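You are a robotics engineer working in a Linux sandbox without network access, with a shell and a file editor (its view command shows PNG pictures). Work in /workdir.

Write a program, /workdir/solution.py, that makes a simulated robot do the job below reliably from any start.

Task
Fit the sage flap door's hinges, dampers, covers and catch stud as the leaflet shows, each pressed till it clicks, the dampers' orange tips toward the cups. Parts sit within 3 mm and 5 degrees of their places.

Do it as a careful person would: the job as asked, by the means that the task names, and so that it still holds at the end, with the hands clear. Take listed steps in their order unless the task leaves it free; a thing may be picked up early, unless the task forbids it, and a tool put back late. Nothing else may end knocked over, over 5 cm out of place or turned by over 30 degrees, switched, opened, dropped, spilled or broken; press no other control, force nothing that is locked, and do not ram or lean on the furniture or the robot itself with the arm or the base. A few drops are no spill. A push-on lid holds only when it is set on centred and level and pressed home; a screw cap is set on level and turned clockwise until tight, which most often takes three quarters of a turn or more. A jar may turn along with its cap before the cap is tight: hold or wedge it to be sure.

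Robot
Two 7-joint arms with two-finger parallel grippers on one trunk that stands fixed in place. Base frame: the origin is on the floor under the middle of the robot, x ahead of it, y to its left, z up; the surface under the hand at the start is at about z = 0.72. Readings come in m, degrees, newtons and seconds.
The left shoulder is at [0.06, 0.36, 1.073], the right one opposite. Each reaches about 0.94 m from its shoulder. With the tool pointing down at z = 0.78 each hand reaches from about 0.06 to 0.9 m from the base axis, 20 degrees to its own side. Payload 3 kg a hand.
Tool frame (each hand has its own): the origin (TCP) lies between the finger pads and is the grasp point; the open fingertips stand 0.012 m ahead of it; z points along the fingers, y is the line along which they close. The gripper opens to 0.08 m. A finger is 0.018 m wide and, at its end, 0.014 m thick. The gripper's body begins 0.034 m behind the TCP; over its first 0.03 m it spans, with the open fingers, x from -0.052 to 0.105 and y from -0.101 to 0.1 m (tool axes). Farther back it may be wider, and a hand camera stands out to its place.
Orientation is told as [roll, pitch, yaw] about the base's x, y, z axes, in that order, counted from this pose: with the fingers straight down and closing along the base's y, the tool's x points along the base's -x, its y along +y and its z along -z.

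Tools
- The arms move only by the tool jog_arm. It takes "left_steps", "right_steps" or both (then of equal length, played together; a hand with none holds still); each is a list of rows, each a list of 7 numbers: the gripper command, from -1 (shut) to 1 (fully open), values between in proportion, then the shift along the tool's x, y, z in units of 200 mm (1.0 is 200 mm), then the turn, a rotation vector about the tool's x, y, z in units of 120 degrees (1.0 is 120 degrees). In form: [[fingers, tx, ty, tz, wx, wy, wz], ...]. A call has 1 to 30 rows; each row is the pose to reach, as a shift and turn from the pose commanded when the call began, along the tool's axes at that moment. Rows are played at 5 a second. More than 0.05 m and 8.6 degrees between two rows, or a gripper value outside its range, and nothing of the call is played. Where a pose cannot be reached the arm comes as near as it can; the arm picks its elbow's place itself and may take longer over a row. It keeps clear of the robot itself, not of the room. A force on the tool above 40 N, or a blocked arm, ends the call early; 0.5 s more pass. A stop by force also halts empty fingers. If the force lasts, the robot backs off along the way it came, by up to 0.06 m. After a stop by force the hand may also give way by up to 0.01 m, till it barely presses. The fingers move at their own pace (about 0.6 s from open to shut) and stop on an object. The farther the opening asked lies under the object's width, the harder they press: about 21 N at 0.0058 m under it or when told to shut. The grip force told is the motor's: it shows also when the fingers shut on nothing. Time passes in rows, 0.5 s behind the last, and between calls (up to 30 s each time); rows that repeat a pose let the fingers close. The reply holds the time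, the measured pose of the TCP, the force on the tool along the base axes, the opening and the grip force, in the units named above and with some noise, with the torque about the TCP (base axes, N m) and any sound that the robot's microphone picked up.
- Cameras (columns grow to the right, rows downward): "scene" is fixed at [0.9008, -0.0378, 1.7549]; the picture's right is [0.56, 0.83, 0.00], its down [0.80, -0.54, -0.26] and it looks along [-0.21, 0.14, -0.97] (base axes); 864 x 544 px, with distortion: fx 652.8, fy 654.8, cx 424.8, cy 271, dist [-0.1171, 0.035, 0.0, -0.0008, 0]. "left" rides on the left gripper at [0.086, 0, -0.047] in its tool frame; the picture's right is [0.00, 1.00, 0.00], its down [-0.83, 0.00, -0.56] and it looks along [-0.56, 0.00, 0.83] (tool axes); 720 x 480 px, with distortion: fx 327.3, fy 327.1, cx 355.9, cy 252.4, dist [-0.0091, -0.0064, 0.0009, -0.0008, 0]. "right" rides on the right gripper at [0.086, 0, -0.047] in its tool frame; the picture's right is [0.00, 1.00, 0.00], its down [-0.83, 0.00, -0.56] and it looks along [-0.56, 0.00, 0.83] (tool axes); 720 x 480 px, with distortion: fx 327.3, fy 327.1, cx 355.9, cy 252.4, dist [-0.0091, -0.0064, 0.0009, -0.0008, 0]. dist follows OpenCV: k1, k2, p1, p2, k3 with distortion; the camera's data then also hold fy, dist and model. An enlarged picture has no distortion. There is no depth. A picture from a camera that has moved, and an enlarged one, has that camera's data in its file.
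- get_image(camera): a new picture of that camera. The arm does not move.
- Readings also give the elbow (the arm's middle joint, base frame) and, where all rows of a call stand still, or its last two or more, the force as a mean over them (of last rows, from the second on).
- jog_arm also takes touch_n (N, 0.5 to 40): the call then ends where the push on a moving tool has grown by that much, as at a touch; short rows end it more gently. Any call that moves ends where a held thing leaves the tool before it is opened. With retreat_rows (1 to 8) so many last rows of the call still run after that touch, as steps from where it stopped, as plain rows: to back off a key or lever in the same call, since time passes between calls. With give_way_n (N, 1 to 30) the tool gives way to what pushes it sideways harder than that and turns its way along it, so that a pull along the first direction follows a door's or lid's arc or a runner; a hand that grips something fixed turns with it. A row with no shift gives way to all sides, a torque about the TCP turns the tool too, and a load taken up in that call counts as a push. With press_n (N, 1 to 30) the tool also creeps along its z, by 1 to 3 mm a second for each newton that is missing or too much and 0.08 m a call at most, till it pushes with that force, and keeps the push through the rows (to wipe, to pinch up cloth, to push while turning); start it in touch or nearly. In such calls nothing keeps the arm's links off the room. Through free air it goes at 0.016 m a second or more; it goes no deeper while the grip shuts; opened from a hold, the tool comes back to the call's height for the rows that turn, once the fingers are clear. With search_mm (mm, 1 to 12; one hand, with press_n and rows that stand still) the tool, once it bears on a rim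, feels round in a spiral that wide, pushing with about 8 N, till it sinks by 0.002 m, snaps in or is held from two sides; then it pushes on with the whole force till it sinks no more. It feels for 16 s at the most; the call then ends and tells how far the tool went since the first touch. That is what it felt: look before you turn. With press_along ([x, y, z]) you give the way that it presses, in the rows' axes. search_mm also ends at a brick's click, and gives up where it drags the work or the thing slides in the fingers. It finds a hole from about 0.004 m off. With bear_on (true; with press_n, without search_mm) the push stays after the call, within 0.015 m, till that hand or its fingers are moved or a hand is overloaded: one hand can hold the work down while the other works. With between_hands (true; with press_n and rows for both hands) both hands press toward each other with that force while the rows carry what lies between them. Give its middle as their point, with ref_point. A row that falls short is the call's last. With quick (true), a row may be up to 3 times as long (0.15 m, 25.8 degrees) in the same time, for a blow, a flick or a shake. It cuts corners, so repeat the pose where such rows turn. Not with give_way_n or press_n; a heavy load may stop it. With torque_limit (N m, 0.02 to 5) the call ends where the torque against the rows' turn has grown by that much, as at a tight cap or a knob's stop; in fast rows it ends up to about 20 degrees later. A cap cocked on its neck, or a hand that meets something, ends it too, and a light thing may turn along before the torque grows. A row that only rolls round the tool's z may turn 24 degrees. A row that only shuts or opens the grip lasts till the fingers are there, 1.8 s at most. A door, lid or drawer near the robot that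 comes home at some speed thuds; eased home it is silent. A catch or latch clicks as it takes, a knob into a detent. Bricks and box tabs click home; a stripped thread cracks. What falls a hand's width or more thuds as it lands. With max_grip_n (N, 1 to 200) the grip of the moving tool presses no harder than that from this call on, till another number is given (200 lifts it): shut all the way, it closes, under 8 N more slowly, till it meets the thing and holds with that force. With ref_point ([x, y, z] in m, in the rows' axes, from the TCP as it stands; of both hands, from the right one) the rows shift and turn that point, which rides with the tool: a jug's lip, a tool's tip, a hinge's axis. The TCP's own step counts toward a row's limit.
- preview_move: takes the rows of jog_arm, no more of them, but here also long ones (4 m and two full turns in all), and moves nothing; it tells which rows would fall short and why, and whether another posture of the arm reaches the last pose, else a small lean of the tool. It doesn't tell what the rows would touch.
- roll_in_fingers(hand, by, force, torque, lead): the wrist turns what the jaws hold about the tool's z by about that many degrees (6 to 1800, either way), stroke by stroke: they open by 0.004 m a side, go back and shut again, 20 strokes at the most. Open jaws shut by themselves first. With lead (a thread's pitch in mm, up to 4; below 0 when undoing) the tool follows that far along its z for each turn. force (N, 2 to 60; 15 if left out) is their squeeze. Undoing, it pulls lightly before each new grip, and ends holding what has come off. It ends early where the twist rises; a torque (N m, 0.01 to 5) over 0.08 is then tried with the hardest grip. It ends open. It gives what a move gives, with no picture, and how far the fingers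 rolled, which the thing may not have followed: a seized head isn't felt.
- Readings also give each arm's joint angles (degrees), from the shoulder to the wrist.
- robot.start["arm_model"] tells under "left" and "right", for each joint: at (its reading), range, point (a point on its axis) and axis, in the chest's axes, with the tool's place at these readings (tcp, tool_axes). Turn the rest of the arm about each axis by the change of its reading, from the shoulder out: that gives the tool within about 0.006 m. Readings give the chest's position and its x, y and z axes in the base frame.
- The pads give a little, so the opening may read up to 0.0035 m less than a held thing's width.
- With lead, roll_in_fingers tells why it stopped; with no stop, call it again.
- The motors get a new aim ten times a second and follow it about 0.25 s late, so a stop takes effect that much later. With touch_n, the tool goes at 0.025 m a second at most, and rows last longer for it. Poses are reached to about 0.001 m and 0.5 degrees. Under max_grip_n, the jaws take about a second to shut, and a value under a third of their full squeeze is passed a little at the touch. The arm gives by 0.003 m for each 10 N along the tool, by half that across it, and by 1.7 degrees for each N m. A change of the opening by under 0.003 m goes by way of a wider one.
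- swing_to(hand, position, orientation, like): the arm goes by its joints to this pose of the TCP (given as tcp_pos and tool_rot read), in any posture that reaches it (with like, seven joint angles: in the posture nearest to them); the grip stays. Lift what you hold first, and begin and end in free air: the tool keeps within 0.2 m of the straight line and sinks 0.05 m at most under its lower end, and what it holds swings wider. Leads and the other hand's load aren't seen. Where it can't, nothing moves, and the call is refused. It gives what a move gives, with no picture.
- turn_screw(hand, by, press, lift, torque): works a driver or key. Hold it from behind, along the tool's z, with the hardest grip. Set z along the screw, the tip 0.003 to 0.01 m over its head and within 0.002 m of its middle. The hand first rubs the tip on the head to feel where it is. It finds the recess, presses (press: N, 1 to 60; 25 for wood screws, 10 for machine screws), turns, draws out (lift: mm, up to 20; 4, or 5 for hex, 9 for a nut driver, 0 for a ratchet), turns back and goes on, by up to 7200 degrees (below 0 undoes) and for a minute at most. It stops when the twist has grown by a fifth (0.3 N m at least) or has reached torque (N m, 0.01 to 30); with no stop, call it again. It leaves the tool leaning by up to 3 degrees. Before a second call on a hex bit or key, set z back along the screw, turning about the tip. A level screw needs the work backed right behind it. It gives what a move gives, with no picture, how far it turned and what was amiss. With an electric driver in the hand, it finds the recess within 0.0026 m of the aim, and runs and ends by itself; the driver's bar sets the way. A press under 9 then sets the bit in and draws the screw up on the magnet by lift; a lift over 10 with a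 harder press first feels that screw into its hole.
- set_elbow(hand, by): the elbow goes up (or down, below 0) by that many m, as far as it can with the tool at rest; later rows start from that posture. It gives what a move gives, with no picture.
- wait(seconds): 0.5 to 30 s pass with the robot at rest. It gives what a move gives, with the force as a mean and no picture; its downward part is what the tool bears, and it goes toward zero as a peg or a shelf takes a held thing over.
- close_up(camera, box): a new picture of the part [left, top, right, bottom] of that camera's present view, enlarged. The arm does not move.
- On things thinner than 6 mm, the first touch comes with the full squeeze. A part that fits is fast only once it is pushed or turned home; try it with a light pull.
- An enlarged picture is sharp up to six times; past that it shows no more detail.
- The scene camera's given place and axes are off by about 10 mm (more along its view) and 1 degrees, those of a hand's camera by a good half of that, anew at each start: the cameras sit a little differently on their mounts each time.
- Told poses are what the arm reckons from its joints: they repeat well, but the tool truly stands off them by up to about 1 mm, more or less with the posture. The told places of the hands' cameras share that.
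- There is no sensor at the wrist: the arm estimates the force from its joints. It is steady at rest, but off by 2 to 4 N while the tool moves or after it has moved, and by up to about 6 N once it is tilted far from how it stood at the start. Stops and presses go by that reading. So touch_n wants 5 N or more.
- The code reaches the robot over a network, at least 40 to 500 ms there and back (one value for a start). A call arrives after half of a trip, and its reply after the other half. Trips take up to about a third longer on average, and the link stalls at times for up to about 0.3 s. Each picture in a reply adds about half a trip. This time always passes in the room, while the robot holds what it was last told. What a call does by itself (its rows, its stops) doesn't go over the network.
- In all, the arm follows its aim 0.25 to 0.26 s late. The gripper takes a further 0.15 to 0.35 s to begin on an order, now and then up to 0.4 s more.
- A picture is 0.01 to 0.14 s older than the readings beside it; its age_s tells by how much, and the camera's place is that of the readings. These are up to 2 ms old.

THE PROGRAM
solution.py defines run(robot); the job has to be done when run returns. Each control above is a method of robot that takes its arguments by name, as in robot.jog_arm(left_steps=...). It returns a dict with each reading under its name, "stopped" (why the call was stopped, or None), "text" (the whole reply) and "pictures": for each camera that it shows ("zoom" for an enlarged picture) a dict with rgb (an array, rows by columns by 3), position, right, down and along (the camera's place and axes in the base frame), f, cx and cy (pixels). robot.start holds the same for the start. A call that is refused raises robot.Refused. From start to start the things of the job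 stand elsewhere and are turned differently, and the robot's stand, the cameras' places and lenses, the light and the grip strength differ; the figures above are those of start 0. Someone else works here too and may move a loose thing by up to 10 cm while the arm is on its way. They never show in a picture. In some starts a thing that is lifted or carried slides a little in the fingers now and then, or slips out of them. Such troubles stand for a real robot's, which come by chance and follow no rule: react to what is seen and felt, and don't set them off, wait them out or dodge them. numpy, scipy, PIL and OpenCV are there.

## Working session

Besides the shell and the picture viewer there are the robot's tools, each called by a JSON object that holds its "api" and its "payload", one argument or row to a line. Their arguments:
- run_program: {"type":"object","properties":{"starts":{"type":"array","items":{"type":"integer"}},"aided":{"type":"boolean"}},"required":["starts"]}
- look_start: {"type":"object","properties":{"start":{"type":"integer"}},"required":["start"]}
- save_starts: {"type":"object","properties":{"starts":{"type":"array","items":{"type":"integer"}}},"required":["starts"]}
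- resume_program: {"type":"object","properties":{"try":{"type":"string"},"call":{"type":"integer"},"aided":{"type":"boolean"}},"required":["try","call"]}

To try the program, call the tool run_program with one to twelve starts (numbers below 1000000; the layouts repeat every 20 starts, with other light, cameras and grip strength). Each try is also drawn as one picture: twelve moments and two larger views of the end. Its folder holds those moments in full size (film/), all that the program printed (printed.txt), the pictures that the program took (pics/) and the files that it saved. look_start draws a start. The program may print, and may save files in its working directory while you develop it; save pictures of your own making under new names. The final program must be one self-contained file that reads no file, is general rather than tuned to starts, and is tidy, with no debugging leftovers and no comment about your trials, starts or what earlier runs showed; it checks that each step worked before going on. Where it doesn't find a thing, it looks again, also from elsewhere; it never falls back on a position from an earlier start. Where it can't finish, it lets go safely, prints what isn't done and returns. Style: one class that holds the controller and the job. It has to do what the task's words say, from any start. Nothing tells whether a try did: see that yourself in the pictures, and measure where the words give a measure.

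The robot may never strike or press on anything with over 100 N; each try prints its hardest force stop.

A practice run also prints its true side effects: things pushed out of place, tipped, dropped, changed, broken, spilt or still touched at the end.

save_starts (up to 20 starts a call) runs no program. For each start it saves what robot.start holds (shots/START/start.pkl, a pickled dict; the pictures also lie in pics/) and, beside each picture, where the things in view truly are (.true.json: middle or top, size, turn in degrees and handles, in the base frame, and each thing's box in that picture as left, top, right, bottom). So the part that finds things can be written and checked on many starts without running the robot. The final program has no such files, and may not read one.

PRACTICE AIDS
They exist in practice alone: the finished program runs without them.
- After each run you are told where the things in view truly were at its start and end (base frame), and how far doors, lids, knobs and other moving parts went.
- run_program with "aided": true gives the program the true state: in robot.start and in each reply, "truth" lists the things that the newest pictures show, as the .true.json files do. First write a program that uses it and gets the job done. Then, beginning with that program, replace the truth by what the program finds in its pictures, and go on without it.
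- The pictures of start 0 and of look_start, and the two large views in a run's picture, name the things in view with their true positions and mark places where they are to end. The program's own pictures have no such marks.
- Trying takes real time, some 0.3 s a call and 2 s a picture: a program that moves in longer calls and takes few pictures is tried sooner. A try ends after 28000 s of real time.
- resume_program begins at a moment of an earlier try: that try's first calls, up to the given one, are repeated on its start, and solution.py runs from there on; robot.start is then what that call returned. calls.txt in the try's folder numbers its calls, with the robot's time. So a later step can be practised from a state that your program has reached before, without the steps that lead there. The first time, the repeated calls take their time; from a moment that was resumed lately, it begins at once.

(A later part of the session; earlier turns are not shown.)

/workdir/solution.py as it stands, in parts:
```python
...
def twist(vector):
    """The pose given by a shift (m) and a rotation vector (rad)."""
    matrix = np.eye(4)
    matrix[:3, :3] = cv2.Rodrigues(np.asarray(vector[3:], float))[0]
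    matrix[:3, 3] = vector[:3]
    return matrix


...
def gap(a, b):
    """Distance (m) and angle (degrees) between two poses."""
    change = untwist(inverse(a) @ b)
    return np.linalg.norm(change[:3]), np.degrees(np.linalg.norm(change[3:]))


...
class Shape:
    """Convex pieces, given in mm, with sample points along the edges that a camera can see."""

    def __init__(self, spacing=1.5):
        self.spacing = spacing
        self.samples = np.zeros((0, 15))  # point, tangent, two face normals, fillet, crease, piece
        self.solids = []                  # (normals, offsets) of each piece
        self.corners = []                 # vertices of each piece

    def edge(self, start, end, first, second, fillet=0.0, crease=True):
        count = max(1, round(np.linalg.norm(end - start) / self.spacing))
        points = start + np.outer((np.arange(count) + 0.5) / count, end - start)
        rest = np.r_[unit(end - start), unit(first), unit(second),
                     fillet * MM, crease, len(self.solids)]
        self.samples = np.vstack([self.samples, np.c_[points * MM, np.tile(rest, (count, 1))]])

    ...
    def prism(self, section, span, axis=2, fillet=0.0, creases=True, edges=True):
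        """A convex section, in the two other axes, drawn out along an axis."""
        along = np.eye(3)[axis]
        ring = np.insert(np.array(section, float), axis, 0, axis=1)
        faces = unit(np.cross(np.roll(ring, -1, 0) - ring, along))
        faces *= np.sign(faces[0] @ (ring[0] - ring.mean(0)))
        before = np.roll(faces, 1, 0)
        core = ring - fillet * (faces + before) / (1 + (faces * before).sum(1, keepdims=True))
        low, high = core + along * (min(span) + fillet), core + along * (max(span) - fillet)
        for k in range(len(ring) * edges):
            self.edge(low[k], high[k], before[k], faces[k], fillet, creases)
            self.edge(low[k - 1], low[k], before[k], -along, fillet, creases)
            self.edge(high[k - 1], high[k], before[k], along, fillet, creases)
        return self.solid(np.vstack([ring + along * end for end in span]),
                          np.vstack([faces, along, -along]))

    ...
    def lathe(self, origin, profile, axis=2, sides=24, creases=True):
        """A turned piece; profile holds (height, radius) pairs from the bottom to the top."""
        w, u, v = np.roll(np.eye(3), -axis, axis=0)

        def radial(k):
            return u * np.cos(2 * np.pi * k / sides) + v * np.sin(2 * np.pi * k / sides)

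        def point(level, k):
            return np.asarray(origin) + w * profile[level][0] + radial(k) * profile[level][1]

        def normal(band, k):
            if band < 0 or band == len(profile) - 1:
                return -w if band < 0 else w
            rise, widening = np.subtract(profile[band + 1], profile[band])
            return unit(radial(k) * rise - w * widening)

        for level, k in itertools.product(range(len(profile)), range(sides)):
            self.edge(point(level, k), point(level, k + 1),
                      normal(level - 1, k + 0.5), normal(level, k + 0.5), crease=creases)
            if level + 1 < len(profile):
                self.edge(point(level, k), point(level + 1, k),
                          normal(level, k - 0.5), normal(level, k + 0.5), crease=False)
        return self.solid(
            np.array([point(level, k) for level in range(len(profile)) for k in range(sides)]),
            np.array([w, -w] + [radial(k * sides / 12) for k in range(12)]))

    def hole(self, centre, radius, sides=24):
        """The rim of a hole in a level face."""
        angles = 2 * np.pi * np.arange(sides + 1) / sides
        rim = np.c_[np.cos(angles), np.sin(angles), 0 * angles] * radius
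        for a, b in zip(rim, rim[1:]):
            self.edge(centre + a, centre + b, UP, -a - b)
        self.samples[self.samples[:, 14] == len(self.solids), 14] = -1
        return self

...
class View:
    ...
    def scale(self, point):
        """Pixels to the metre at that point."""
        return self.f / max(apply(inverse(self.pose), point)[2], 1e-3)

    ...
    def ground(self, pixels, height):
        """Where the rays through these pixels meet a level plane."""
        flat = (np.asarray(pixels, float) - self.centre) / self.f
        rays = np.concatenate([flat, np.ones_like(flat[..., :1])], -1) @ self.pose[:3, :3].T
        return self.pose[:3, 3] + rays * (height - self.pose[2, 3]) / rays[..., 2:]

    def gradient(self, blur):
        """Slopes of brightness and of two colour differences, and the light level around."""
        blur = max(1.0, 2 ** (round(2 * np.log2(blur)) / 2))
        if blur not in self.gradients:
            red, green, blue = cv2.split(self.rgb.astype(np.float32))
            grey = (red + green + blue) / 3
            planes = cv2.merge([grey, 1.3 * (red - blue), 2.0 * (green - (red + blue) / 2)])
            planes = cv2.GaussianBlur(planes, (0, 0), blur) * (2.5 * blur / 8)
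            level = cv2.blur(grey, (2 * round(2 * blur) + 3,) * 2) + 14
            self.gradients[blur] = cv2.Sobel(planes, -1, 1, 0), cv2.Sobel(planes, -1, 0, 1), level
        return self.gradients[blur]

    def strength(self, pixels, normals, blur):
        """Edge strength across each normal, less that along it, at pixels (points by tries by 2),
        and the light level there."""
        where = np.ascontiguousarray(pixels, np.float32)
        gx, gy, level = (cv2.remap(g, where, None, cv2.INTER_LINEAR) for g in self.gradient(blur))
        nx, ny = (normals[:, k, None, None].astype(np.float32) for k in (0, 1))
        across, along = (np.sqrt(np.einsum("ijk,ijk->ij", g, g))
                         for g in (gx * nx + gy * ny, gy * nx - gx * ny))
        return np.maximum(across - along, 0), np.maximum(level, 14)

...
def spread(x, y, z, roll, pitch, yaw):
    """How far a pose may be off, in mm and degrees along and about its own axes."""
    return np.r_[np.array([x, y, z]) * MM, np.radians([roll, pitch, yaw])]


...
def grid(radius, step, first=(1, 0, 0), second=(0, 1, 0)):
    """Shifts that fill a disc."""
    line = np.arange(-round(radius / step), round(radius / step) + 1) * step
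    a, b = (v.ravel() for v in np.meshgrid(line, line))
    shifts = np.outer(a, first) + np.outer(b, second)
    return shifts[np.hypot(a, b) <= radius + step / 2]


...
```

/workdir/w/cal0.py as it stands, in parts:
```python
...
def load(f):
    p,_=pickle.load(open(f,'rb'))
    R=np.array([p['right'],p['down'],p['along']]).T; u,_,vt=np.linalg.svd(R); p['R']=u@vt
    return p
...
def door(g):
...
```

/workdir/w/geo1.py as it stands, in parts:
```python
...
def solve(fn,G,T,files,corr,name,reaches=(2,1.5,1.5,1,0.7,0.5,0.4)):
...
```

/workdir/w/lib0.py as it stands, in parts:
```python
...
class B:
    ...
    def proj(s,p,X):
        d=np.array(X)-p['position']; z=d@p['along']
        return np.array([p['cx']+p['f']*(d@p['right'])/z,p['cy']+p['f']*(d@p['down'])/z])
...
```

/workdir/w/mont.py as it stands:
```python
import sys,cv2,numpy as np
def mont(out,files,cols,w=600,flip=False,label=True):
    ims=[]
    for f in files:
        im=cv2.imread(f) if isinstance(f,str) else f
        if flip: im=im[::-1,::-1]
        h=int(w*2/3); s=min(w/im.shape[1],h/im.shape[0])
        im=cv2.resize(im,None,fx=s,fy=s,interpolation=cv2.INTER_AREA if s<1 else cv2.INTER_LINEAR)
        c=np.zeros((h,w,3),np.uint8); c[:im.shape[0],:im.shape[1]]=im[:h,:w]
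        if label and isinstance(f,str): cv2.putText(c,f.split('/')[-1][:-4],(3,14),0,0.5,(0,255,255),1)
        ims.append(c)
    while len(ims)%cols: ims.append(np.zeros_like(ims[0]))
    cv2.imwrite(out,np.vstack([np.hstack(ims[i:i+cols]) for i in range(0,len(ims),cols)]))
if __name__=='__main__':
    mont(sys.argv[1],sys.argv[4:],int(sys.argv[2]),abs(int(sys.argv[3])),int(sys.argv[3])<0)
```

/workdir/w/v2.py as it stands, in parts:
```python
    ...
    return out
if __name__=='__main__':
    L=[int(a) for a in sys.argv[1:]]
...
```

```bash
cd /workdir; mkdir -p old; cp src/*.py old/; cat > src/a_geom.py <<'E'
"""Fits the hinges, dampers, covers and catch stud of the flap door.

Things are found by laying the edges of their shapes on the pictures: roughly with the scene
camera, then closely with the camera of the hand that works on them.
"""
import itertools
from types import SimpleNamespace

import cv2
import numpy as np
from scipy.spatial import ConvexHull
from scipy.spatial.transform import Rotation

MM = 0.001
UP = np.array([0.0, 0.0, 1.0])


# ---------------------------------------------------------------- poses (4 x 4 matrices)

def pose(position=(0, 0, 0), roll=0.0, pitch=0.0, yaw=0.0):
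    matrix = np.eye(4)
    matrix[:3, :3] = Rotation.from_euler("xyz", [roll, pitch, yaw], degrees=True).as_matrix()
    matrix[:3, 3] = position
    return matrix


def twist(vector):
    """The pose given by a shift (m) and a rotation vector (rad)."""
    matrix = np.eye(4)
    matrix[:3, :3] = cv2.Rodrigues(np.asarray(vector[3:], float))[0]
    matrix[:3, 3] = vector[:3]
    return matrix


def untwist(matrix):
    return np.r_[matrix[:3, 3], Rotation.from_matrix(matrix[:3, :3]).as_rotvec()]


def inverse(matrix):
    result = np.eye(4)
    result[:3, :3] = matrix[:3, :3].T
    result[:3, 3] = -matrix[:3, :3].T @ matrix[:3, 3]
    return result


def apply(matrix, points):
    return np.asarray(points, float) @ matrix[:3, :3].T + matrix[:3, 3]


def shifted(matrix, by):
    result = matrix.copy()
    result[:3, 3] += by
    return result


def turned(matrix, degrees):
    """Turned about the upright line through its origin."""
    result = matrix.copy()
    result[:3, :3] = pose(yaw=degrees)[:3, :3] @ matrix[:3, :3]
    return result


def between(a, b, share):
    return a @ twist(share * untwist(inverse(a) @ b))


def yaw_of(matrix):
    return np.degrees(np.arctan2(matrix[1, 0] - matrix[0, 1], matrix[0, 0] + matrix[1, 1]))


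def tilt_of(matrix):
    return np.degrees(np.arccos(np.clip(matrix[2, 2], -1, 1)))


def gap(a, b):
    """Distance (m) and angle (degrees) between two poses."""
    change = inverse(a) @ b
    return (np.linalg.norm(change[:3, 3]),
            np.degrees(np.arccos(np.clip((np.trace(change) - 2) / 2, -1, 1))))


def near(a, b, distance, degrees):
    return bool(np.all(np.less(gap(a, b), (distance, degrees))))


def unit(vectors):
    vectors = np.asarray(vectors, float)
    return vectors / np.maximum(np.linalg.norm(vectors, axis=-1, keepdims=True), 1e-12)


def disc(radius, step, first=(1, 0, 0), second=(0, 1, 0)):
    """Shifts that fill a disc."""
    line = np.arange(-round(radius / step), round(radius / step) + 1) * step
    a, b = (v.ravel() for v in np.meshgrid(line, line))
    shifts = np.outer(a, first) + np.outer(b, second)
    return shifts[np.hypot(a, b) <= radius + step / 2]


# ---------------------------------------------------------------- shapes

def new_shape(spacing=1.5):
    """Convex pieces, given in mm, with sample points along the edges that a camera can see."""
    return SimpleNamespace(
        spacing=spacing,
        samples=np.zeros((0, 15)),  # point, tangent, two face normals, fillet, crease, piece
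        solids=[],                  # normals and offsets of the faces of each piece
        corners=[])                 # vertices of each piece


def add_edge(shape, start, end, first, second, fillet=0.0, crease=True, piece=None):
    count = max(1, round(np.linalg.norm(end - start) / shape.spacing))
    points = start + np.outer((np.arange(count) + 0.5) / count, end - start)
    rest = np.r_[unit(end - start), unit(first), unit(second), fillet * MM, crease,
                 len(shape.solids) if piece is None else piece]
    shape.samples = np.vstack([shape.samples, np.c_[points * MM, np.tile(rest, (count, 1))]])


def add_solid(shape, corners, normals):
    shape.corners.append(corners * MM)
    shape.solids.append((normals, (corners @ normals.T).max(0) * MM))


def add_prism(shape, section, span, axis=2, fillet=0.0, creases=True, edges=True):
    """A convex section, in the two other axes, drawn out along an axis."""
    along = np.eye(3)[axis]
    ring = np.insert(np.array(section, float), axis, 0, axis=1)
    faces = unit(np.cross(np.roll(ring, -1, 0) - ring, along))
    faces *= np.sign(faces[0] @ (ring[0] - ring.mean(0)))
    before = np.roll(faces, 1, 0)
    core = ring - fillet * (faces + before) / (1 + (faces * before).sum(1, keepdims=True))
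    low, high = core + along * (min(span) + fillet), core + along * (max(span) - fillet)
    for k in range(len(ring) if edges else 0):
        add_edge(shape, low[k], high[k], before[k], faces[k], fillet, creases)
        add_edge(shape, low[k - 1], low[k], before[k], -along, fillet, creases)
        add_edge(shape, high[k - 1], high[k], before[k], along, fillet, creases)
    add_solid(shape, np.vstack([ring + along * end for end in span]),
              np.vstack([faces, along, -along]))


def add_box(shape, x, y, z, **options):
    add_prism(shape, [(x[0], y[0]), (x[1], y[0]), (x[1], y[1]), (x[0], y[1])], z, **options)


def add_lathe(shape, origin, profile, axis=2, sides=24):
    """A turned piece; profile holds (height, radius) pairs from the bottom to the top."""
    w, u, v = np.roll(np.eye(3), -axis, axis=0)

    def radial(k):
        return u * np.cos(2 * np.pi * k / sides) + v * np.sin(2 * np.pi * k / sides)

    def point(level, k):
        return np.asarray(origin) + w * profile[level][0] + radial(k) * profile[level][1]

    def normal(band, k):
        if band < 0 or band == len(profile) - 1:
            return -w if band < 0 else w
        rise, widening = np.subtract(profile[band + 1], profile[band])
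        return unit(radial(k) * rise - w * widening)

    places = list(itertools.product(range(len(profile)), range(sides)))
    for level, k in places:
        add_edge(shape, point(level, k), point(level, k + 1),
                 normal(level - 1, k + 0.5), normal(level, k + 0.5), crease=False)
        if level + 1 < len(profile):
            add_edge(shape, point(level, k), point(level + 1, k),
                     normal(level, k - 0.5), normal(level, k + 0.5), crease=False)
    add_solid(shape, np.array([point(*place) for place in places]),
              np.array([w, -w] + [radial(k * sides / 12) for k in range(12)]))


def add_hole(shape, centre, radius, sides=24):
    """The rim of a hole in a level face."""
    angles = 2 * np.pi * np.arange(sides + 1) / sides
    rim = np.c_[np.cos(angles), np.sin(angles), 0 * angles] * radius
    for a, b in zip(rim, rim[1:]):
        add_edge(shape, centre + a, centre + b, UP, -a - b, piece=-1)


def corners(shape, at):
    return apply(at, np.vstack(shape.corners))


def hides(shape, points, eye, owners=-1):
    """Which points lie behind one of the pieces, seen from eye; all in the shape's frame."""
    rays = unit(eye - points)
    hidden = np.zeros(len(points), bool)
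    for piece, (normals, offsets) in enumerate(shape.solids):
        room = offsets - 0.15 * MM - points @ normals.T
        rate = rays @ normals.T
        rate[np.abs(rate) < 1e-9] = 1e-9
        enter = np.where(rate < 0, room / rate, 0).max(1)
        leave = np.where(rate > 0, room / rate, np.inf).min(1)
        hidden |= (np.maximum(enter, 0) < leave) & (owners != piece)
    return hidden


def outline(shape, eye):
    """Points and tangents of the edge samples that show toward eye, in the shape's frame."""
    point, tangent, first, second = np.split(shape.samples[:, :12], 4, axis=1)
    fillet, crease, piece = shape.samples[:, 12:].T
    ray = unit(eye - point)
    a, b = (first * ray).sum(1), (second * ray).sum(1)
    rim = a * b <= 0
    bulge = np.where(rim[:, None], first * np.abs(b)[:, None] + second * np.abs(a)[:, None],
                     first + second)
    point = point + unit(bulge) * fillet[:, None]
    shown = np.flatnonzero(rim | ((a > 0) & (crease > 0)))
    shown = shown[~hides(shape, point[shown], eye, piece[shown])]
    return point[shown], tangent[shown]


def resting_poses(shape, weight_at):
    """The poses in which the shape lies steadily on the plane z = 0, its weight over the origin."""
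    points, centre = np.vstack(shape.corners), np.array(weight_at) * MM
    poses = []
    for *normal, offset in ConvexHull(points).equations:
        turn = Rotation.align_vectors([-UP], [normal])[0].as_matrix()
        placed = (points - centre) @ turn.T
        feet = placed[placed[:, 2] < placed[:, 2].min() + 0.05 * MM, :2]
        room = cv2.pointPolygonTest(cv2.convexHull(np.float32(feet / MM)), (0, 0), True) * MM
        height = -(centre @ normal + offset)
        if room > 0.12 * height and all(at[2, :3] @ normal > -0.99 for at in poses):
            at = np.eye(4)
            at[:3, :3], at[:3, 3] = turn, height * UP - turn @ centre
            poses.append(at)
    return poses


# ---------------------------------------------------------------- pictures

def new_view(rgb, f, centre, camera, cover=()):
    """An undistorted picture; cover holds (shape, pose) of what may stand in the way."""
    return SimpleNamespace(rgb=rgb, f=f, centre=np.array(centre, float), pose=camera,
                           size=np.array(rgb.shape[1::-1]), cover=list(cover), slopes={})


def camera_of(picture):
    axes = np.array([picture["right"], picture["down"], picture["along"]]).T
    camera = pose(picture["position"])
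    camera[:3, :3] = Rotation.from_matrix(axes).as_matrix()
    return camera


def project(view, points):
    local = apply(inverse(view.pose), points)
    return view.centre + view.f * local[..., :2] / np.maximum(local[..., 2:], 1e-3)


def scale(view, point):
    """Pixels to the metre at that point."""
    return view.f / max(apply(inverse(view.pose), point)[2], 1e-3)


def inside(view, pixels, margin=3):
    return ((pixels > margin) & (pixels < view.size - 1 - margin)).all(-1)


def ground(view, pixels, height):
    """Where the rays through these pixels meet a level plane."""
    flat = (np.asarray(pixels, float) - view.centre) / view.f
    rays = np.concatenate([flat, np.ones_like(flat[..., :1])], -1) @ view.pose[:3, :3].T
    return view.pose[:3, 3] + rays * (height - view.pose[2, 3]) / rays[..., 2:]


def crop(view, points, margin):
    """The part of a view that shows these points, with a margin (m) round them."""
    pixels, rim = project(view, points), margin * scale(view, points.mean(0))
    low = np.clip(pixels.min(0) - rim, 0, view.size - 8).astype(int)
    high = np.clip(pixels.max(0) + rim, low + 8, view.size).astype(int)
    return new_view(view.rgb[low[1]:high[1], low[0]:high[0]], view.f, view.centre - low,
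                    view.pose, view.cover)


def silhouette(view, things, margin=0.0):
    """The pixels that show these (shape, pose) pairs or lie within margin (m) of them."""
    mask = np.zeros(view.rgb.shape[:2], np.uint8)
    for shape, at in things:
        rim = round(2 * margin * scale(view, at[:3, 3]))
        for piece in shape.corners:
            hull = cv2.convexHull(np.int32(np.round(project(view, apply(at, piece)))))
            cv2.fillConvexPoly(mask, hull, 1)
            if rim:
                cv2.polylines(mask, [hull], True, 1, rim)
    return mask > 0


def slopes_of(view, blur):
    """Slopes of brightness and of two colour differences, and the light level around."""
    blur = max(1.0, 2 ** (round(2 * np.log2(blur)) / 2))
    if blur not in view.slopes:
        red, green, blue = cv2.split(view.rgb.astype(np.float32))
        grey = (red + green + blue) / 3
        planes = cv2.merge([grey, 1.3 * (red - blue), 2.0 * (green - (red + blue) / 2)])
        planes = cv2.GaussianBlur(planes, (0, 0), blur) * (2.5 * blur / 8)
        level = cv2.blur(grey, (2 * round(2 * blur) + 3,) * 2) + 14
        view.slopes[blur] = cv2.Sobel(planes, -1, 1, 0), cv2.Sobel(planes, -1, 0, 1), level
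    return view.slopes[blur]


def strength(view, pixels, normals, blur):
    """Edge strength across each normal, less that along it, and the light level, at pixels
    (samples by tries by 2)."""
    where = np.ascontiguousarray(pixels, np.float32)
    gx, gy, level = (cv2.remap(g, where, None, cv2.INTER_LINEAR) for g in slopes_of(view, blur))
    nx, ny = (normals[:, k, None, None].astype(np.float32) for k in (0, 1))
    across, along = (np.sqrt(np.einsum("ijk,ijk->ij", g, g))
                     for g in (gx * nx + gy * ny, gy * nx - gx * ny))
    return np.maximum(across - along, 0), np.maximum(level, 14)


def edges(view, shape, at):
    """The shape's visible edge samples: points (own frame), pixels and normals."""
    eye = view.pose[:3, 3]
    points, tangents = outline(shape, apply(inverse(at), eye))
    world = apply(at, points)
    pixels = project(view, world)
    run = project(view, apply(at, points + 1e-4 * tangents)) - pixels
    keep = inside(view, pixels) & (np.linalg.norm(run, axis=1) > 0.3e-4 * scale(view, at[:3, 3]))
    for other, where in view.cover:
        back = inverse(where)
        keep &= ~hides(other, apply(back, world), apply(back, eye))
    return points[keep], pixels[keep], unit(run[keep, ::-1] * [-1, 1])


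def match(view, shape, at, reach):
    """Pairs each visible edge sample with the likeliest picture edge within reach (m). Gives the
    samples, the planes through the camera and those edges, and how clear the edges are."""
    points, pixels, normals = edges(view, shape, at)
    if not len(points):
        return points, np.zeros((0, 3)), np.zeros(0)
    span = max(reach * scale(view, apply(at, points.mean(0))), 2.5)
    tries = np.linspace(-span, span, 25)
    value, level = strength(view, pixels[:, None] + tries[:, None] * normals[:, None], normals,
                            span / 6)
    value = value / level.mean(1, keepdims=True)
    before, here, after = value[:, :-2], value[:, 1:-1], value[:, 2:]
    worth = (here > before) * (here >= after) * here / (here + 0.15)
    best = (worth * np.exp(-1.5 * (tries[1:-1] / span) ** 2)).argmax(1)
    before, here, after, worth = (v[np.arange(len(best)), best]
                                  for v in (before, here, after, worth))
    fine = np.clip(0.5 * (after - before) / np.maximum(2 * here - before - after, 1e-6), -1, 1)
    found = pixels + (tries[best + 1] + fine * (tries[1] - tries[0]))[:, None] * normals
    return points, np.c_[normals, -(normals * (found - view.centre)).sum(1) / view.f], worth


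def misfit(relative, points, planes):
    """How far (m) the samples lie off their planes, and the slopes of that by the shape's pose."""
    own = planes @ relative[:3, :3]
    return (planes * apply(relative, points)).sum(1), np.c_[own, np.cross(points, own)]


def weights(off, worth, reach):
    return worth ** 2 / (1 + (off / (0.35 * reach)) ** 2) / reach ** 2


def spread(x, y, z, roll, pitch, yaw):
    """How far a pose may be off, in mm and degrees along and about its own axes."""
    return np.r_[np.array([x, y, z]) * MM, np.radians([roll, pitch, yaw])]


def agreement(view, shape, at, within=0.5 * MM):
    """How well the shape's edges lie on edges of the picture, from 0 to 1."""
    points, planes, worth = match(view, shape, at, 2.5 * within)
    off = misfit(inverse(view.pose) @ at, points, planes)[0]
    return (worth * np.exp(-0.5 * (off / within) ** 2)).sum() / max(len(worth), 25)


def fit(view, shape, start, free, reaches=(3, 2, 1.4, 1, 0.7)):
    """Moves the shape till its edges lie on the picture's edges; reaches are in mm."""
    at = start
    for reach in np.repeat(reaches, 2) * MM:
        points, planes, worth = match(view, shape, at, reach)
        for _ in range(3):
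            off, slopes = misfit(inverse(view.pose) @ at, points, planes)
            weight = weights(off, worth, reach)
            at = at @ twist(-np.linalg.solve(
                np.diag(free ** -2.0) + slopes.T @ (slopes * weight[:, None]),
                untwist(inverse(start) @ at) / free ** 2 + slopes.T @ (weight * off)))
    return at


def scan(view, shape, starts, shifts, step, keep=3):
    """The likeliest poses among all starts moved by all shifts, which lie step (m) apart."""
    ranked = []
    for at in starts:
        _, pixels, normals = edges(view, shape, at)
        if len(pixels) < 15:
            continue
        thin = slice(None, None, 1 + len(pixels) // 160)
        moved = project(view, at[:3, 3] + shifts) - project(view, at[:3, 3])
        value, level = strength(view, pixels[thin, None] + moved, normals[thin],
                                0.55 * step * scale(view, at[:3, 3]))
        score = (value / (value + 0.25 * level)).mean(0)
        for _ in range(2):
            best = score.argmax()
            ranked.append((score[best], shifted(at, shifts[best])))
            score = np.where(np.linalg.norm(shifts - shifts[best], axis=1) < 2.5 * step, 0, score)
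    chosen = []
    for _, at in sorted(ranked, key=lambda entry: -entry[0]):
        if len(chosen) < keep and not any(near(at, other, 2 * step, 16) for other in chosen):
            chosen.append(at)
    return chosen


def best_fit(view, shape, starts, free, reaches=(3, 2, 1.4, 1, 0.7)):
    """The best of the fits from several starts: its agreement and its pose."""
    fits = [fit(view, shape, start, free, reaches) for start in starts]
    return max(((agreement(view, shape, at, 0.7 * reaches[-1] * MM), at) for at in fits),
               key=lambda entry: entry[0], default=(0.0, None))
E
cat > src/b_kit.py <<'E'


# ---------------------------------------------------------------- the kit and the bench
# The door's origin is the middle of its top face, with the cup holes toward +y. A hinge's origin
# is the middle of its cup, level with the door's face, with its arm along +y. A clip's origin is
# the middle of the face that rests on the hinge's arm; the stud's is the middle under its head.

BENCH_Z, MAT_Z, RACK_Z, DOOR_Z = 0.72, 0.722, 0.738, 0.7408
CUPS = [np.array([side * 115.0, 68.5, 0]) for side in (-1, 1)]
STUD_HOLE = np.array([0, -62.0, 0])
RACK_CUPS = [np.array([0, y, 0.0]) for y in (-75, 55)]
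ARM_TOP = 23.3


def add_hinge_holes(shape, cup):
    add_hole(shape, cup, 17.5)
    for side in (-1, 1):
        add_hole(shape, cup + [side * 22.75, -9.5, 0], 4.15, sides=16)


def add_board(shape, width, depth, thickness):
    """A board of which only the top face's rim counts as an edge."""
    rim = np.array([(-1, -1, 0), (1, -1, 0), (1, 1, 0), (-1, 1, 0)]) * [width / 2, depth / 2, 0]
    for k in range(4):
        add_edge(shape, rim[k - 1], rim[k], UP, np.cross(rim[k] - rim[k - 1], UP), crease=False)
    add_prism(shape, rim[:, :2], (-thickness, 0), edges=False)


def door_shape():
    shape = new_shape(4.0)
    add_board(shape, 360, 180, 19)
    shape.spacing = 1.5
    for cup in CUPS:
        add_hinge_holes(shape, cup)
    add_hole(shape, STUD_HOLE, 4.15, sides=16)
    return shape


def rack_shape():
    shape = new_shape(4.0)
    add_board(shape, 80, 287, 18)
    for cup in RACK_CUPS:
        add_hinge_holes(shape, cup)
        add_box(shape, (-21, 21), (cup[1] + 65, cup[1] + 75), (0, 10.3), creases=False)
    add_hole(shape, np.array([0, -124.0, 0]), 4.15, sides=16)
    return shape


def leaflet_shape():
    """The slanted stand; its origin is the middle of its low edge, on the bench."""
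    shape = new_shape(6.0)
    add_prism(shape, [(0, 0), (306, 0), (306, 147), (0, 4)], (-210, 210), axis=0, edges=False)
    sheet = np.array([(-210, 0, 4), (210, 0, 4), (210, 306, 147), (-210, 306, 147)], float)
    for k in range(4):
        add_edge(shape, sheet[k - 1], sheet[k], UP, UP, piece=0)
    return shape


def hinge_shape():
    shape = new_shape()
    add_box(shape, (-8.9, 8.9), (5, 78.2), (10.3, ARM_TOP), fillet=0.8)
    for y in (7.4, 38.3, 75.1):
        rib = [(y - 1.1, ARM_TOP), (y + 1.1, ARM_TOP), (y + 0.45, 26.7), (y - 0.45, 26.7)]
        add_prism(shape, rib, (-9, 9), axis=0, creases=False)
    for side in (-1, 1):
        add_box(shape, (side * 15, side * 30.8), (-17.4, -1), (0, 1.4), fillet=0.3)
        add_lathe(shape, (side * 22.75, -9.5, 0), [(-10, 2.5), (-8, 3.8), (0, 3.8)], sides=12)
    add_lathe(shape, (0, 0, 0), [(-11.5, 15.8), (-9.5, 17.3), (1.3, 17.3)])
    add_box(shape, (-7, 7), (0, 12), (8, 20.5), edges=False)
    add_hole(shape, np.array([0, 0, 1.3]), 15.4)
    return shape


def clip_shape(length, height, legs, fillet):
    shape, ends = new_shape(1.0), (-length / 2, length / 2)
    add_box(shape, (-12.15, 12.15), ends, (0, height), fillet=fillet, creases=False)
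    leg = [(9.3, 0), (12.15, 0), (12.15, -legs), (10.8, -legs), (9.3, 2.3 - legs)]
    for side in (-1, 1):
        add_prism(shape, [(side * x, z) for x, z in leg], ends, axis=1, creases=False)
    return shape


def damper_shape():
    shape = clip_shape(27, 14.3, 8.7, 2.1)
    for profile in ([(-21.5, 2.8), (-13.5, 2.8)], [(-25.6, 3), (-24.6, 4), (-22.5, 4), (-21.5, 3)]):
        add_lathe(shape, (0, 0, 9.2), profile, axis=1, sides=12)
    return shape


def stud_shape():
    shape = new_shape(1.0)
    add_lathe(shape, (0, 0, 0), [(0, 8), (1, 9), (10, 9), (11, 8)])
    add_lathe(shape, (0, 0, 0), [(-9, 2.2), (-6, 3.8), (0, 3.8)], sides=16)
    return shape


DOOR, RACK, LEAFLET = door_shape(), rack_shape(), leaflet_shape()
SHAPES = {"hinge": hinge_shape(), "damper": damper_shape(),
          "cover": clip_shape(33, 4, 10.85, 1.4), "stud": stud_shape()}
WEIGHT_AT = {"hinge": (0, 24, 9), "damper": (0, -1, 5), "cover": (0, 0, -1.5), "stud": (0, 0, 4.5)}
E
cat > w/dev.py <<'E'
import sys,pickle,glob,json,time
sys.path.insert(0,'/workdir/w')
import numpy as np,cv2
for _f in sorted(glob.glob('/workdir/src/[a-e]_*.py')): exec(compile(open(_f).read(),_f,'exec'))
from mont import mont
np.set_printoptions(precision=2,suppress=True,linewidth=170)
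def V(p,corr=np.eye(4),cover=()): return new_view(p['rgb'],p['f'],(p['cx'],p['cy']),camera_of(p)@corr,cover)
def draw(v,items,k=1,gamma=0.7):
    im=np.ascontiguousarray(v.rgb[:,:,::-1])
    im=(255*(im/255.)**gamma).astype(np.uint8)
    for sh,T in items:
        _,px,n=edges(v,sh,T)
        for p in px: cv2.circle(im,(int(p[0]*16),int(p[1]*16)),int(16*k),(0,255,0),-1,cv2.LINE_AA,4)
    return im
def fmt(X): return str(np.round(X[:3,3]*1e3,1))+str(np.round(Rotation.from_matrix(X[:3,:3]).as_euler('xyz',degrees=True),1))
E
python3 - <<'E'
import sys; sys.path.insert(0,'w')
from dev import *
for k,s in SHAPES.items():
    for r in resting_poses(s,WEIGHT_AT[k]): print(k,r[2,:3],round(r[2,3]*1e3,1))
for i in (0,6,12):
    t=json.load(open(f'shots/{i}/pics/000_scene.true.json'))['things']
    print([ (x['name'],x['centre'],x['size'],x['yaw'],x.get('tilt')) for x in t if 'leaf' in x['name'] or 'stud' in x['name']])
E
```

```text
hinge [-0.  0. -1.] 26.7
hinge [-0.76  0.   -0.65] 24.2
hinge [ 0.76  0.   -0.65] 24.2
damper [0.   0.78 0.63] 16.0
damper [-0.  0. -1.] 14.3
damper [1. 0. 0.] 12.1
damper [-1.  0.  0.] 12.1
damper [-0. -1.  0.] 13.5
damper [0. 0. 1.] 8.7
cover [0. 1. 0.] 16.5
cover [0. 0. 1.] 10.8
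cover [1. 0. 0.] 12.2
cover [-1.  0.  0.] 12.2
cover [-0. -1.  0.] 16.5
cover [-0.  0. -1.] 4.0
stud [-0.99 -0.13  0.  ] 8.9
stud [-0.79 -0.61 -0.  ] 8.9
stud [-0.92 -0.38  0.  ] 8.9
stud [-0.13  0.99  0.  ] 8.9
stud [0.13 0.99 0.  ] 8.9
stud [0.38 0.92 0.  ] 8.9
stud [0.61 0.79 0.  ] 8.9
stud [-0.92  0.38  0.  ] 8.9
stud [-0.99  0.13 -0.  ] 8.9
stud [-0.38  0.92  0.  ] 8.9
stud [-0.61 -0.79 -0.  ] 8.9
stud [-0.38 -0.92  0.  ] 8.9
stud [0. 0. 1.] 9.0
stud [ 0.38 -0.92  0.  ] 8.9
stud [-0.79  0.61  0.  ] 8.9
stud [-0.61  0.79  0.  ] 8.9
stud [ 0.13 -0.99  0.  ] 8.9
stud [-0.13 -0.99  0.  ] 8.9
stud [0.99 0.13 0.  ] 8.9
stud [ 0.61 -0.79 -0.  ] 8.9
stud [ 0.79 -0.61  0.  ] 8.9
stud [0.79 0.61 0.  ] 8.9
stud [ 0.92  0.38 -0.  ] 8.9
stud [ 0.99 -0.13 -0.  ] 8.9
stud [ 0.92 -0.38 -0.  ] 8.9
stud [-0.  0. -1.] 11.0
[('catch stud', [0.347, 0.055, 0.73], [0.018, 0.018, 0.02], -108.0, 0)]
[('catch stud', [0.266, 0.037, 0.73], [0.018, 0.018, 0.02], -80.0, 180), ('flap door leaflet', [0.877, 0.205, 0.794], [0.42, 0.306, 0.147], -35.0, 0)]
[('catch stud', [0.45, 0.207, 0.732], [0.018, 0.018, 0.02], -157.0, 0), ('flap door leaflet', [0.853, 0.275, 0.794], [0.42, 0.306, 0.147], -53.0, 0)]
```

```bash
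cd /workdir; python3 - <<'E'
import re
s=open('src/a_geom.py').read()
a=s.index('def resting_poses'); b=s.index('# ---------------------------------------------------------------- pictures')
s=s[:a]+'''def resting(shape, roll, pitch, height):
    """The shape's pose where it lies, turned like this, on a level plane at that height."""
    at = pose(roll=roll, pitch=pitch)
    points = corners(shape, at)
    return shifted(at, np.r_[-(points.min(0) + points.max(0))[:2] / 2, height - points[:, 2].min()])


'''+s[b:]
s=s.replace('from scipy.spatial import ConvexHull\n','')
s=s.replace('''def silhouette(view''','''def plan_view(views, middle, radius, grain):
    """Views taken from one point, joined and turned to look straight down; grain is the size of
    a pixel on the bench. What none of them shows is black."""
    eye, size = views[0].pose[:3, 3], round(2 * radius / grain)
    plan = new_view(np.zeros((size, size, 3), np.uint8), (eye[2] - middle[2]) / grain,
                    size / 2 - (middle - eye)[:2] * [1, -1] / grain, pose(eye, roll=180),
                    views[0].cover)

    def rays(view):
        lens = np.array([[view.f, 0, view.centre[0]], [0, view.f, view.centre[1]], [0, 0, 1]])
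        return view.pose[:3, :3] @ np.linalg.inv(lens)

    for view in views:
        cv2.warpPerspective(np.maximum(view.rgb, 1), np.linalg.solve(rays(view), rays(plan)),
                            (size, size), plan.rgb, cv2.INTER_LINEAR | cv2.WARP_INVERSE_MAP,
                            cv2.BORDER_TRANSPARENT)
    return plan


def silhouette(view''')
open('src/a_geom.py','w').write(s)
s=open('src/b_kit.py').read()
s=s[:s.index('WEIGHT_AT')]+'''
# Roll and pitch of each way in which a part can lie, the right way up first.
RESTS = {"hinge": [(-19, 0), (-4, 0), (180, 0), (0, 130), (0, -130)],
         "damper": [(0, 0), (180, 0), (0, 90), (0, -90), (-90, 0), (51, 0)],
         "cover": [(0, 0), (180, 0), (0, 90), (90, 0)],
         "stud": [(0, 0), (180, 0), (90, 0)]}
'''
open('src/b_kit.py','w').write(s)
E
cat > src/c_find.py <<'E'


# ---------------------------------------------------------------- finding things

def tints(rgb, blur=1.0):
    """Logarithms of red over green, of blue over green, and of green."""
    red, green, blue = cv2.split(np.log(cv2.GaussianBlur(rgb.astype(np.float32), (0, 0), blur) + 4))
    return red - green, blue - green, green


def smoothed(mask, size, *steps):
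    """The mask after these morphological steps with a round brush that many pixels wide."""
    brush = cv2.getStructuringElement(cv2.MORPH_ELLIPSE, (2 * int(size / 2) + 1,) * 2)
    mask = mask.astype(np.uint8)
    for step in steps:
        mask = cv2.morphologyEx(mask, step, brush)
    return mask > 0


def patches(view, mask, height):
    """The outlines of the mask's patches on a level plane, the largest first."""
    found = cv2.findContours(mask.astype(np.uint8), cv2.RETR_EXTERNAL, cv2.CHAIN_APPROX_SIMPLE)[0]
    return [np.float32(ground(view, contour[:, 0], height)[:, :2])
            for contour in sorted(found, key=cv2.contourArea, reverse=True)]


def rectangle(rim):
    """Middle, length, width and the long side's direction of the least rectangle round a rim."""
    middle, (length, width), yaw = cv2.minAreaRect(rim / MM)
    if length < width:
        length, width, yaw = width, length, yaw + 90
    return np.array(middle) * MM, length * MM, width * MM, yaw


def find_door(view):
    """The door's pose, from its green face and its holes, or None."""
    red, blue, _ = tints(view.rgb)
    brush = 8 * MM * scale(view, ground(view, view.size / 2, DOOR_Z))
    green = smoothed((red < -0.1) & (blue < -0.06), brush, cv2.MORPH_OPEN, cv2.MORPH_CLOSE)
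    for rim in patches(view, green, DOOR_Z)[:3]:
        middle, length, width, yaw = rectangle(rim)
        if 0.32 < length < 0.41 and 0.15 < width < 0.23:
            starts = [pose([*middle, DOOR_Z], yaw=yaw + turn) for turn in (0, 180)]
            part = crop(view, corners(DOOR, starts[0]), 0.03)
            mark, at = best_fit(part, DOOR, starts, spread(20, 20, 30, 1, 1, 3),
                                (12, 8, 5, 3.5, 2.5, 1.8))
            if mark > 0.4:
                return at
    return None
E
cat > w/t1.py <<'E'
from dev import *
for i in range(20):
    d=pickle.load(open(f'data/scene{i}.pkl','rb')); t0=time.time()
    t=d['truth'][0]; D=pose([*t['centre'][:2],DOOR_Z],yaw=t['yaw'])
    f=find_door(V(d['full']))
    pl=plan_view([V(p) for p in d['tiles']],np.r_[f[:2,3],BENCH_Z],0.56,0.0007)
    g=find_door(pl)
    fix=D@inverse(g); pl.pose=fix@pl.pose
    red,blue,L=tints(pl.rgb)
    def col(P):
        u=project(pl,P).reshape(-1,2).astype(int); u=u[inside(pl,u)]
        return np.array([np.median(x[u[:,1],u[:,0]]) for x in (red,blue,L)])
    wood=col(apply(D,disc(0.3,0.01)-[0,0,0.02]))
    ring=apply(D,disc(0.33,0.01)-[0,0,0.02]); u=project(pl,ring).astype(int); s=np.c_[[x[u[:,1],u[:,0]] for x in (red,blue,L)]].T; wood=np.median(s[(s[:,0]>0.08)&(s[:,1]<-0.2)],0)
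    o=[]
    for n in('damper','cover','stud'):
        x=[x for x in d['truth'] if n in x['name']][0]; o.append(n[0]+str(col(np.array(x['centre'])+[0,0,x['size'][2]/2]+disc(0.005,0.001))-wood))
    print(i,'f-g %.1f %.2f'%(gap(f,g)[0]*1e3,gap(f,g)[1]),'err %.0f %.1f'%(gap(D,g)[0]*1e3,gap(D,g)[1]),'ag %.2f'%agreement(pl,DOOR,D,0.0012),'wood',wood,'door',col(apply(D,disc(0.05,0.01))),*o,'%.1fs'%(time.time()-t0))
    pickle.dump((pl.rgb,pl.f,pl.centre,pl.pose,D,d['truth']),open(f'data/plan{i}.pkl','wb'))
E
python3 w/t1.py
```

```text
0 f-g 1.1 0.02 err 16 0.5 ag 0.83 wood [ 0.23 -0.31  4.82] door [-0.17 -0.23  4.82] d[-0.18  0.34 -0.6 ] c[-0.15  0.32 -1.55] s[ 0.05 -0.49 -0.48] 0.9s
1 f-g 1.1 0.37 err 20 0.4 ag 0.78 wood [ 0.18 -0.28  4.75] door [-0.22 -0.2   4.75] d[-0.18  0.33 -0.74] c[-0.15  0.29 -1.43] s[ 0.1  -0.52 -0.41] 0.6s
2 f-g 1.6 0.21 err 27 1.3 ag 0.78 wood [ 0.2  -0.36  4.8 ] door [-0.2  -0.28  4.79] d[-0.18  0.33 -0.6 ] c[-0.15  0.3  -1.42] s[ 0.09 -0.56 -0.53] 0.7s
3 f-g 0.9 0.20 err 4 0.2 ag 0.83 wood [ 0.15 -0.22  4.8 ] door [-0.26 -0.12  4.79] d[-0.2   0.35 -0.44] c[-0.18  0.33 -1.3 ] s[ 0.08 -0.49 -0.47] 0.7s
4 f-g 0.9 0.20 err 15 0.6 ag 0.81 wood [ 0.21 -0.31  4.76] door [-0.2  -0.24  4.69] d[-0.18  0.33 -0.53] c[-0.15  0.31 -1.52] s[ 0.11 -0.64 -0.77] 0.5s
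5 f-g 1.0 0.34 err 8 0.4 ag 0.81 wood [ 0.16 -0.29  4.77] door [-0.24 -0.21  4.77] d[-0.18  0.33 -0.57] c[-0.16  0.28 -1.43] s[ 0.09 -0.5  -0.38] 0.6s
6 f-g 0.9 0.32 err 34 0.7 ag 0.82 wood [ 0.21 -0.34  4.88] door [-0.17 -0.26  4.84] d[-0.17  0.33 -0.56] c[-0.14  0.29 -1.47] s[-0.09  0.16  0.02] 0.5s
7 f-g 0.8 0.34 err 14 0.5 ag 0.82 wood [ 0.17 -0.33  4.97] door [-0.21 -0.26  4.96] d[-0.17  0.32 -0.59] c[-0.15  0.26 -1.45] s[ 0.1  -0.57 -0.67] 0.6s
8 f-g 0.5 0.29 err 24 1.1 ag 0.84 wood [ 0.2  -0.37  4.73] door [-0.2  -0.28  4.89] d[-0.19  0.34 -0.56] c[-0.16  0.26 -1.42] s[ 0.09 -0.52 -0.52] 0.5s
9 f-g 1.5 0.51 err 16 0.7 ag 0.81 wood [ 0.14 -0.23  4.86] door [-0.27 -0.15  4.87] d[-0.19  0.33 -0.64] c[-0.17  0.33 -1.51] s[ 0.1  -0.58 -0.73] 0.5s
10 f-g 2.6 0.45 err 20 0.7 ag 0.83 wood [ 0.11 -0.23  4.88] door [-0.3  -0.16  4.76] d[-0.2   0.33 -0.58] c[-0.18  0.31 -1.43] s[ 0.09 -0.53 -0.62] 0.6s
11 f-g 0.8 0.45 err 36 1.2 ag 0.83 wood [ 0.1  -0.21  4.67] door [-0.33 -0.1   4.78] d[-0.23  0.36 -0.44] c[-0.21  0.34 -1.1 ] s[ 0.05 -0.43 -0.05] 0.6s
12 f-g 1.2 0.10 err 13 0.4 ag 0.84 wood [ 0.11 -0.26  4.81] door [-0.3  -0.18  4.81] d[-0.2   0.33 -0.67] c[-0.17  0.31 -1.42] s[ 0.08 -0.47 -0.18] 0.6s
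13 f-g 1.0 0.18 err 14 0.5 ag 0.84 wood [ 0.17 -0.25  4.82] door [-0.24 -0.16  4.8 ] d[-0.19  0.33 -0.6 ] c[-0.16  0.31 -1.42] s[ 0.1  -0.51 -0.49] 0.6s
14 f-g 1.3 0.22 err 14 1.0 ag 0.83 wood [ 0.25 -0.35  4.77] door [-0.15 -0.27  4.73] d[-0.18  0.33 -0.59] c[-0.13  0.28 -1.5 ] s[ 0.1  -0.57 -0.53] 0.5s
15 f-g 1.0 0.35 err 36 1.2 ag 0.81 wood [ 0.17 -0.34  4.9 ] door [-0.2  -0.27  4.8 ] d[-0.16  0.32 -0.49] c[-0.13  0.28 -1.31] s[ 0.1  -0.5  -0.42] 0.6s
16 f-g 1.3 0.37 err 33 1.5 ag 0.81 wood [ 0.16 -0.25  4.95] door [-0.23 -0.19  4.82] d[-0.18  0.32 -0.6 ] c[-0.13  0.28 -1.44] s[ 0.11 -0.57 -0.69] 0.5s
17 f-g 1.0 0.33 err 30 0.7 ag 0.83 wood [ 0.17 -0.28  4.84] door [-0.23 -0.2   4.8 ] d[-0.18  0.32 -0.59] c[-0.16  0.3  -1.29] s[ 0.09 -0.49 -0.34] 0.5s
18 f-g 1.8 0.22 err 22 1.8 ag 0.81 wood [ 0.15 -0.27  4.85] door [-0.25 -0.19  4.86] d[-0.19  0.32 -0.71] c[-0.16  0.28 -1.43] s[ 0.09 -0.48 -0.26] 0.4s
19 f-g 0.8 0.30 err 19 0.3 ag 0.83 wood [ 0.18 -0.31  4.95] door [-0.19 -0.24  4.87] d[-0.17  0.31 -0.66] c[-0.12  0.28 -1.33] s[ 0.1  -0.49 -0.35] 0.5s
```

```bash
cd /workdir; python3 - <<'E'
s=open('src/a_geom.py').read()
s=s.replace('''def spread(x, y, z, roll, pitch, yaw):
    """How far a pose may be off, in mm and degrees along and about its own axes."""
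    return np.r_[np.array([x, y, z]) * MM, np.radians([roll, pitch, yaw])]
''','''def firmness(shift, turn, frame=np.eye(4)):
    """The weight of a belief that a pose is off by no more than these mm and degrees along and
    about the axes of frame."""
    axes = np.kron(np.eye(2), frame[:3, :3])
    return axes @ np.diag(np.r_[np.multiply(shift, MM), np.radians(turn)] ** -2.0) @ axes.T
''')
s=s.replace('''def fit(view, shape, start, free, reaches=(3, 2, 1.4, 1, 0.7)):
    """Moves the shape till its edges lie on the picture's edges; reaches are in mm."""
    at = start
''','''def fit(view, shape, start, firm, reaches):
    """Moves the shape till its edges lie on the picture's edges; reaches are in mm."""
    at, axes = start, np.kron(np.eye(2), start[:3, :3])
    firm = axes.T @ firm @ axes
''')
s=s.replace('''                np.diag(free ** -2.0) + slopes.T @ (slopes * weight[:, None]),
                untwist(inverse(start) @ at) / free ** 2 + slopes.T @ (weight * off)))''','''                firm + slopes.T @ (slopes * weight[:, None]),
                firm @ untwist(inverse(start) @ at) + slopes.T @ (weight * off)))''')
s=s.replace('def best_fit(view, shape, starts, free, reaches=(3, 2, 1.4, 1, 0.7)):','def best_fit(view, shape, starts, firm, reaches=(3, 2, 1.4, 1, 0.7)):').replace('fit(view, shape, start, free, reaches) for','fit(view, shape, start, firm, reaches) for')
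open('src/a_geom.py','w').write(s)
s=open('src/c_find.py').read()
s=s[:s.index('def find_door')]+'''def hull_mask(view, rim, height):
    mask = np.zeros(view.rgb.shape[:2], np.uint8)
    pixels = project(view, np.c_[rim, np.full(len(rim), height)])
    return cv2.fillConvexPoly(mask, cv2.convexHull(np.int32(pixels)), 1) > 0


def colours(view):
    """Masks of the colours in a plan view, and its brightness against that of the wood."""
    red, blue, light = tints(view.rgb)
    shown = view.rgb[..., 0] > 0
    green = (red + blue < -0.27) & (red < 0)
    woody = shown & (red - blue > 0.25) & ~green
    red, blue, light = (plane - np.median(plane[woody]) if woody.any() else plane
                        for plane in (red, blue, light))
    grey = shown & ~green & (blue - red > 0.3)
    brass = shown & ~green & (blue < -0.27)
    return SimpleNamespace(green=green, grey=grey, brass=brass, light=light,
                           wood=shown & ~(green | grey | brass),
                           mm=MM * scale(view, ground(view, view.size / 2, BENCH_Z)))


def find_door(view):
    """The door's pose, from its green face and its holes, or None."""
    hue = colours(view)
    face = smoothed(hue.green, 8 * hue.mm, cv2.MORPH_OPEN, cv2.MORPH_CLOSE)
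    for rim in patches(view, face, DOOR_Z)[:3]:
        middle, length, width, yaw = rectangle(rim)
        if 0.32 < length < 0.41 and 0.15 < width < 0.23:
            starts = [pose([*middle, DOOR_Z], yaw=yaw + turn) for turn in (0, 180)]
            mark, at = best_fit(crop(view, corners(DOOR, starts[0]), 0.03), DOOR, starts,
                                firmness((20, 20, 30), (1, 1, 3)), (12, 8, 5, 3.5, 2.5, 1.8))
            if mark > 0.4:
                return at
    return None


def find_bench(view, hue, door):
    """The convex rim of the wooden top that the door lies on."""
    top = hue.wood | silhouette(view, [(DOOR, door)], 0.06)
    top &= hue.wood | (hue.light < -0.6) | hue.green
    rims = patches(view, smoothed(top, 15 * hue.mm, cv2.MORPH_OPEN) & hue.wood, BENCH_Z)
    return cv2.convexHull(rims[0])[:, 0]


def find_leaflet(view, hue, door):
    """The pose of the leaflet's stand, or None."""
    paper = smoothed((hue.grey & (hue.light > 0.05)), 4 * hue.mm, cv2.MORPH_OPEN)
    found = []
    for rim in patches(view, smoothed(paper, 12 * hue.mm, cv2.MORPH_CLOSE), BENCH_Z)[:3]:
        sheet = cv2.approxPolyDP(cv2.convexHull(rim), 0.02, True)[:, 0]
        for a, b in zip(sheet, np.roll(sheet, -1, 0)):
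            if abs(np.linalg.norm(b - a) - 0.42) < 0.04:
                start = pose([*(a + b) / 2, BENCH_Z], yaw=np.degrees(np.arctan2(*(b - a)[::-1])))
                found.append(best_fit(view, LEAFLET, [start], firmness((15, 15, 2), (0.5, 0.5, 3)),
                                      (16, 10, 6, 4)))
    return max(found, key=lambda entry: entry[0], default=(0, None))
'''
open('src/c_find.py','w').write(s)
E
cat > w/t2.py <<'E'
from dev import *
def load(i):
    rgb,f,c,P,D,truth=pickle.load(open(f'data/plan{i}.pkl','rb')); return new_view(rgb,f,c,P),D,truth
if __name__=='__main__':
  ims=[]
  for i in map(int,sys.argv[1:]):
    pl,D,truth=load(i); hue=colours(pl)
    im=np.zeros_like(pl.rgb); im[hue.wood]=(60,120,170); im[hue.green]=(0,200,0); im[hue.brass]=(0,255,255); im[hue.grey]=np.clip(170+110*hue.light[hue.grey],0,255)[:,None]
    b=find_bench(pl,hue,D); cv2.polylines(im,[np.int32(project(pl,np.c_[b,0*b[:,0]+BENCH_Z]))],True,(0,0,255),3)
    m,Lf=find_leaflet(pl,hue,D); print(i,round(m,2),Lf is not None and fmt(Lf@pose([0,.153,.0735])),[(x['centre'],x['yaw']) for x in truth if 'leaf' in x['name']])
    if Lf is not None:
        for p in edges(pl,LEAFLET,Lf)[1]: cv2.circle(im,tuple(p.astype(int)),3,(255,0,0),-1)
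    ims.append(cv2.resize(im,(640,640),interpolation=cv2.INTER_AREA))
  cv2.imwrite('w/a.png',np.vstack([np.hstack(ims[k:k+3]) for k in range(0,len(ims),3)]))
E
python3 w/t2.py 1 3 6 11 15 18
```

```text
1 0.56 [785.6 -36.3 795.2][  0.2  -0.1 -88.7] []
3 0.56 [866.2 234.9 795.5][  0.2   0.2 -41.6] []
6 0.58 [875.8 205.1 795. ][  0.2   0.2 -34.5] []
11 0.58 [944.2 199.4 795. ][  0.2   0.2 -48.8] []
15 0.58 [852.1 172.5 795.5][  0.3   0.2 -44.5] []
18 0.51 [905.6 325.3 794.5][  0.1   0.3 -29.2] []
```

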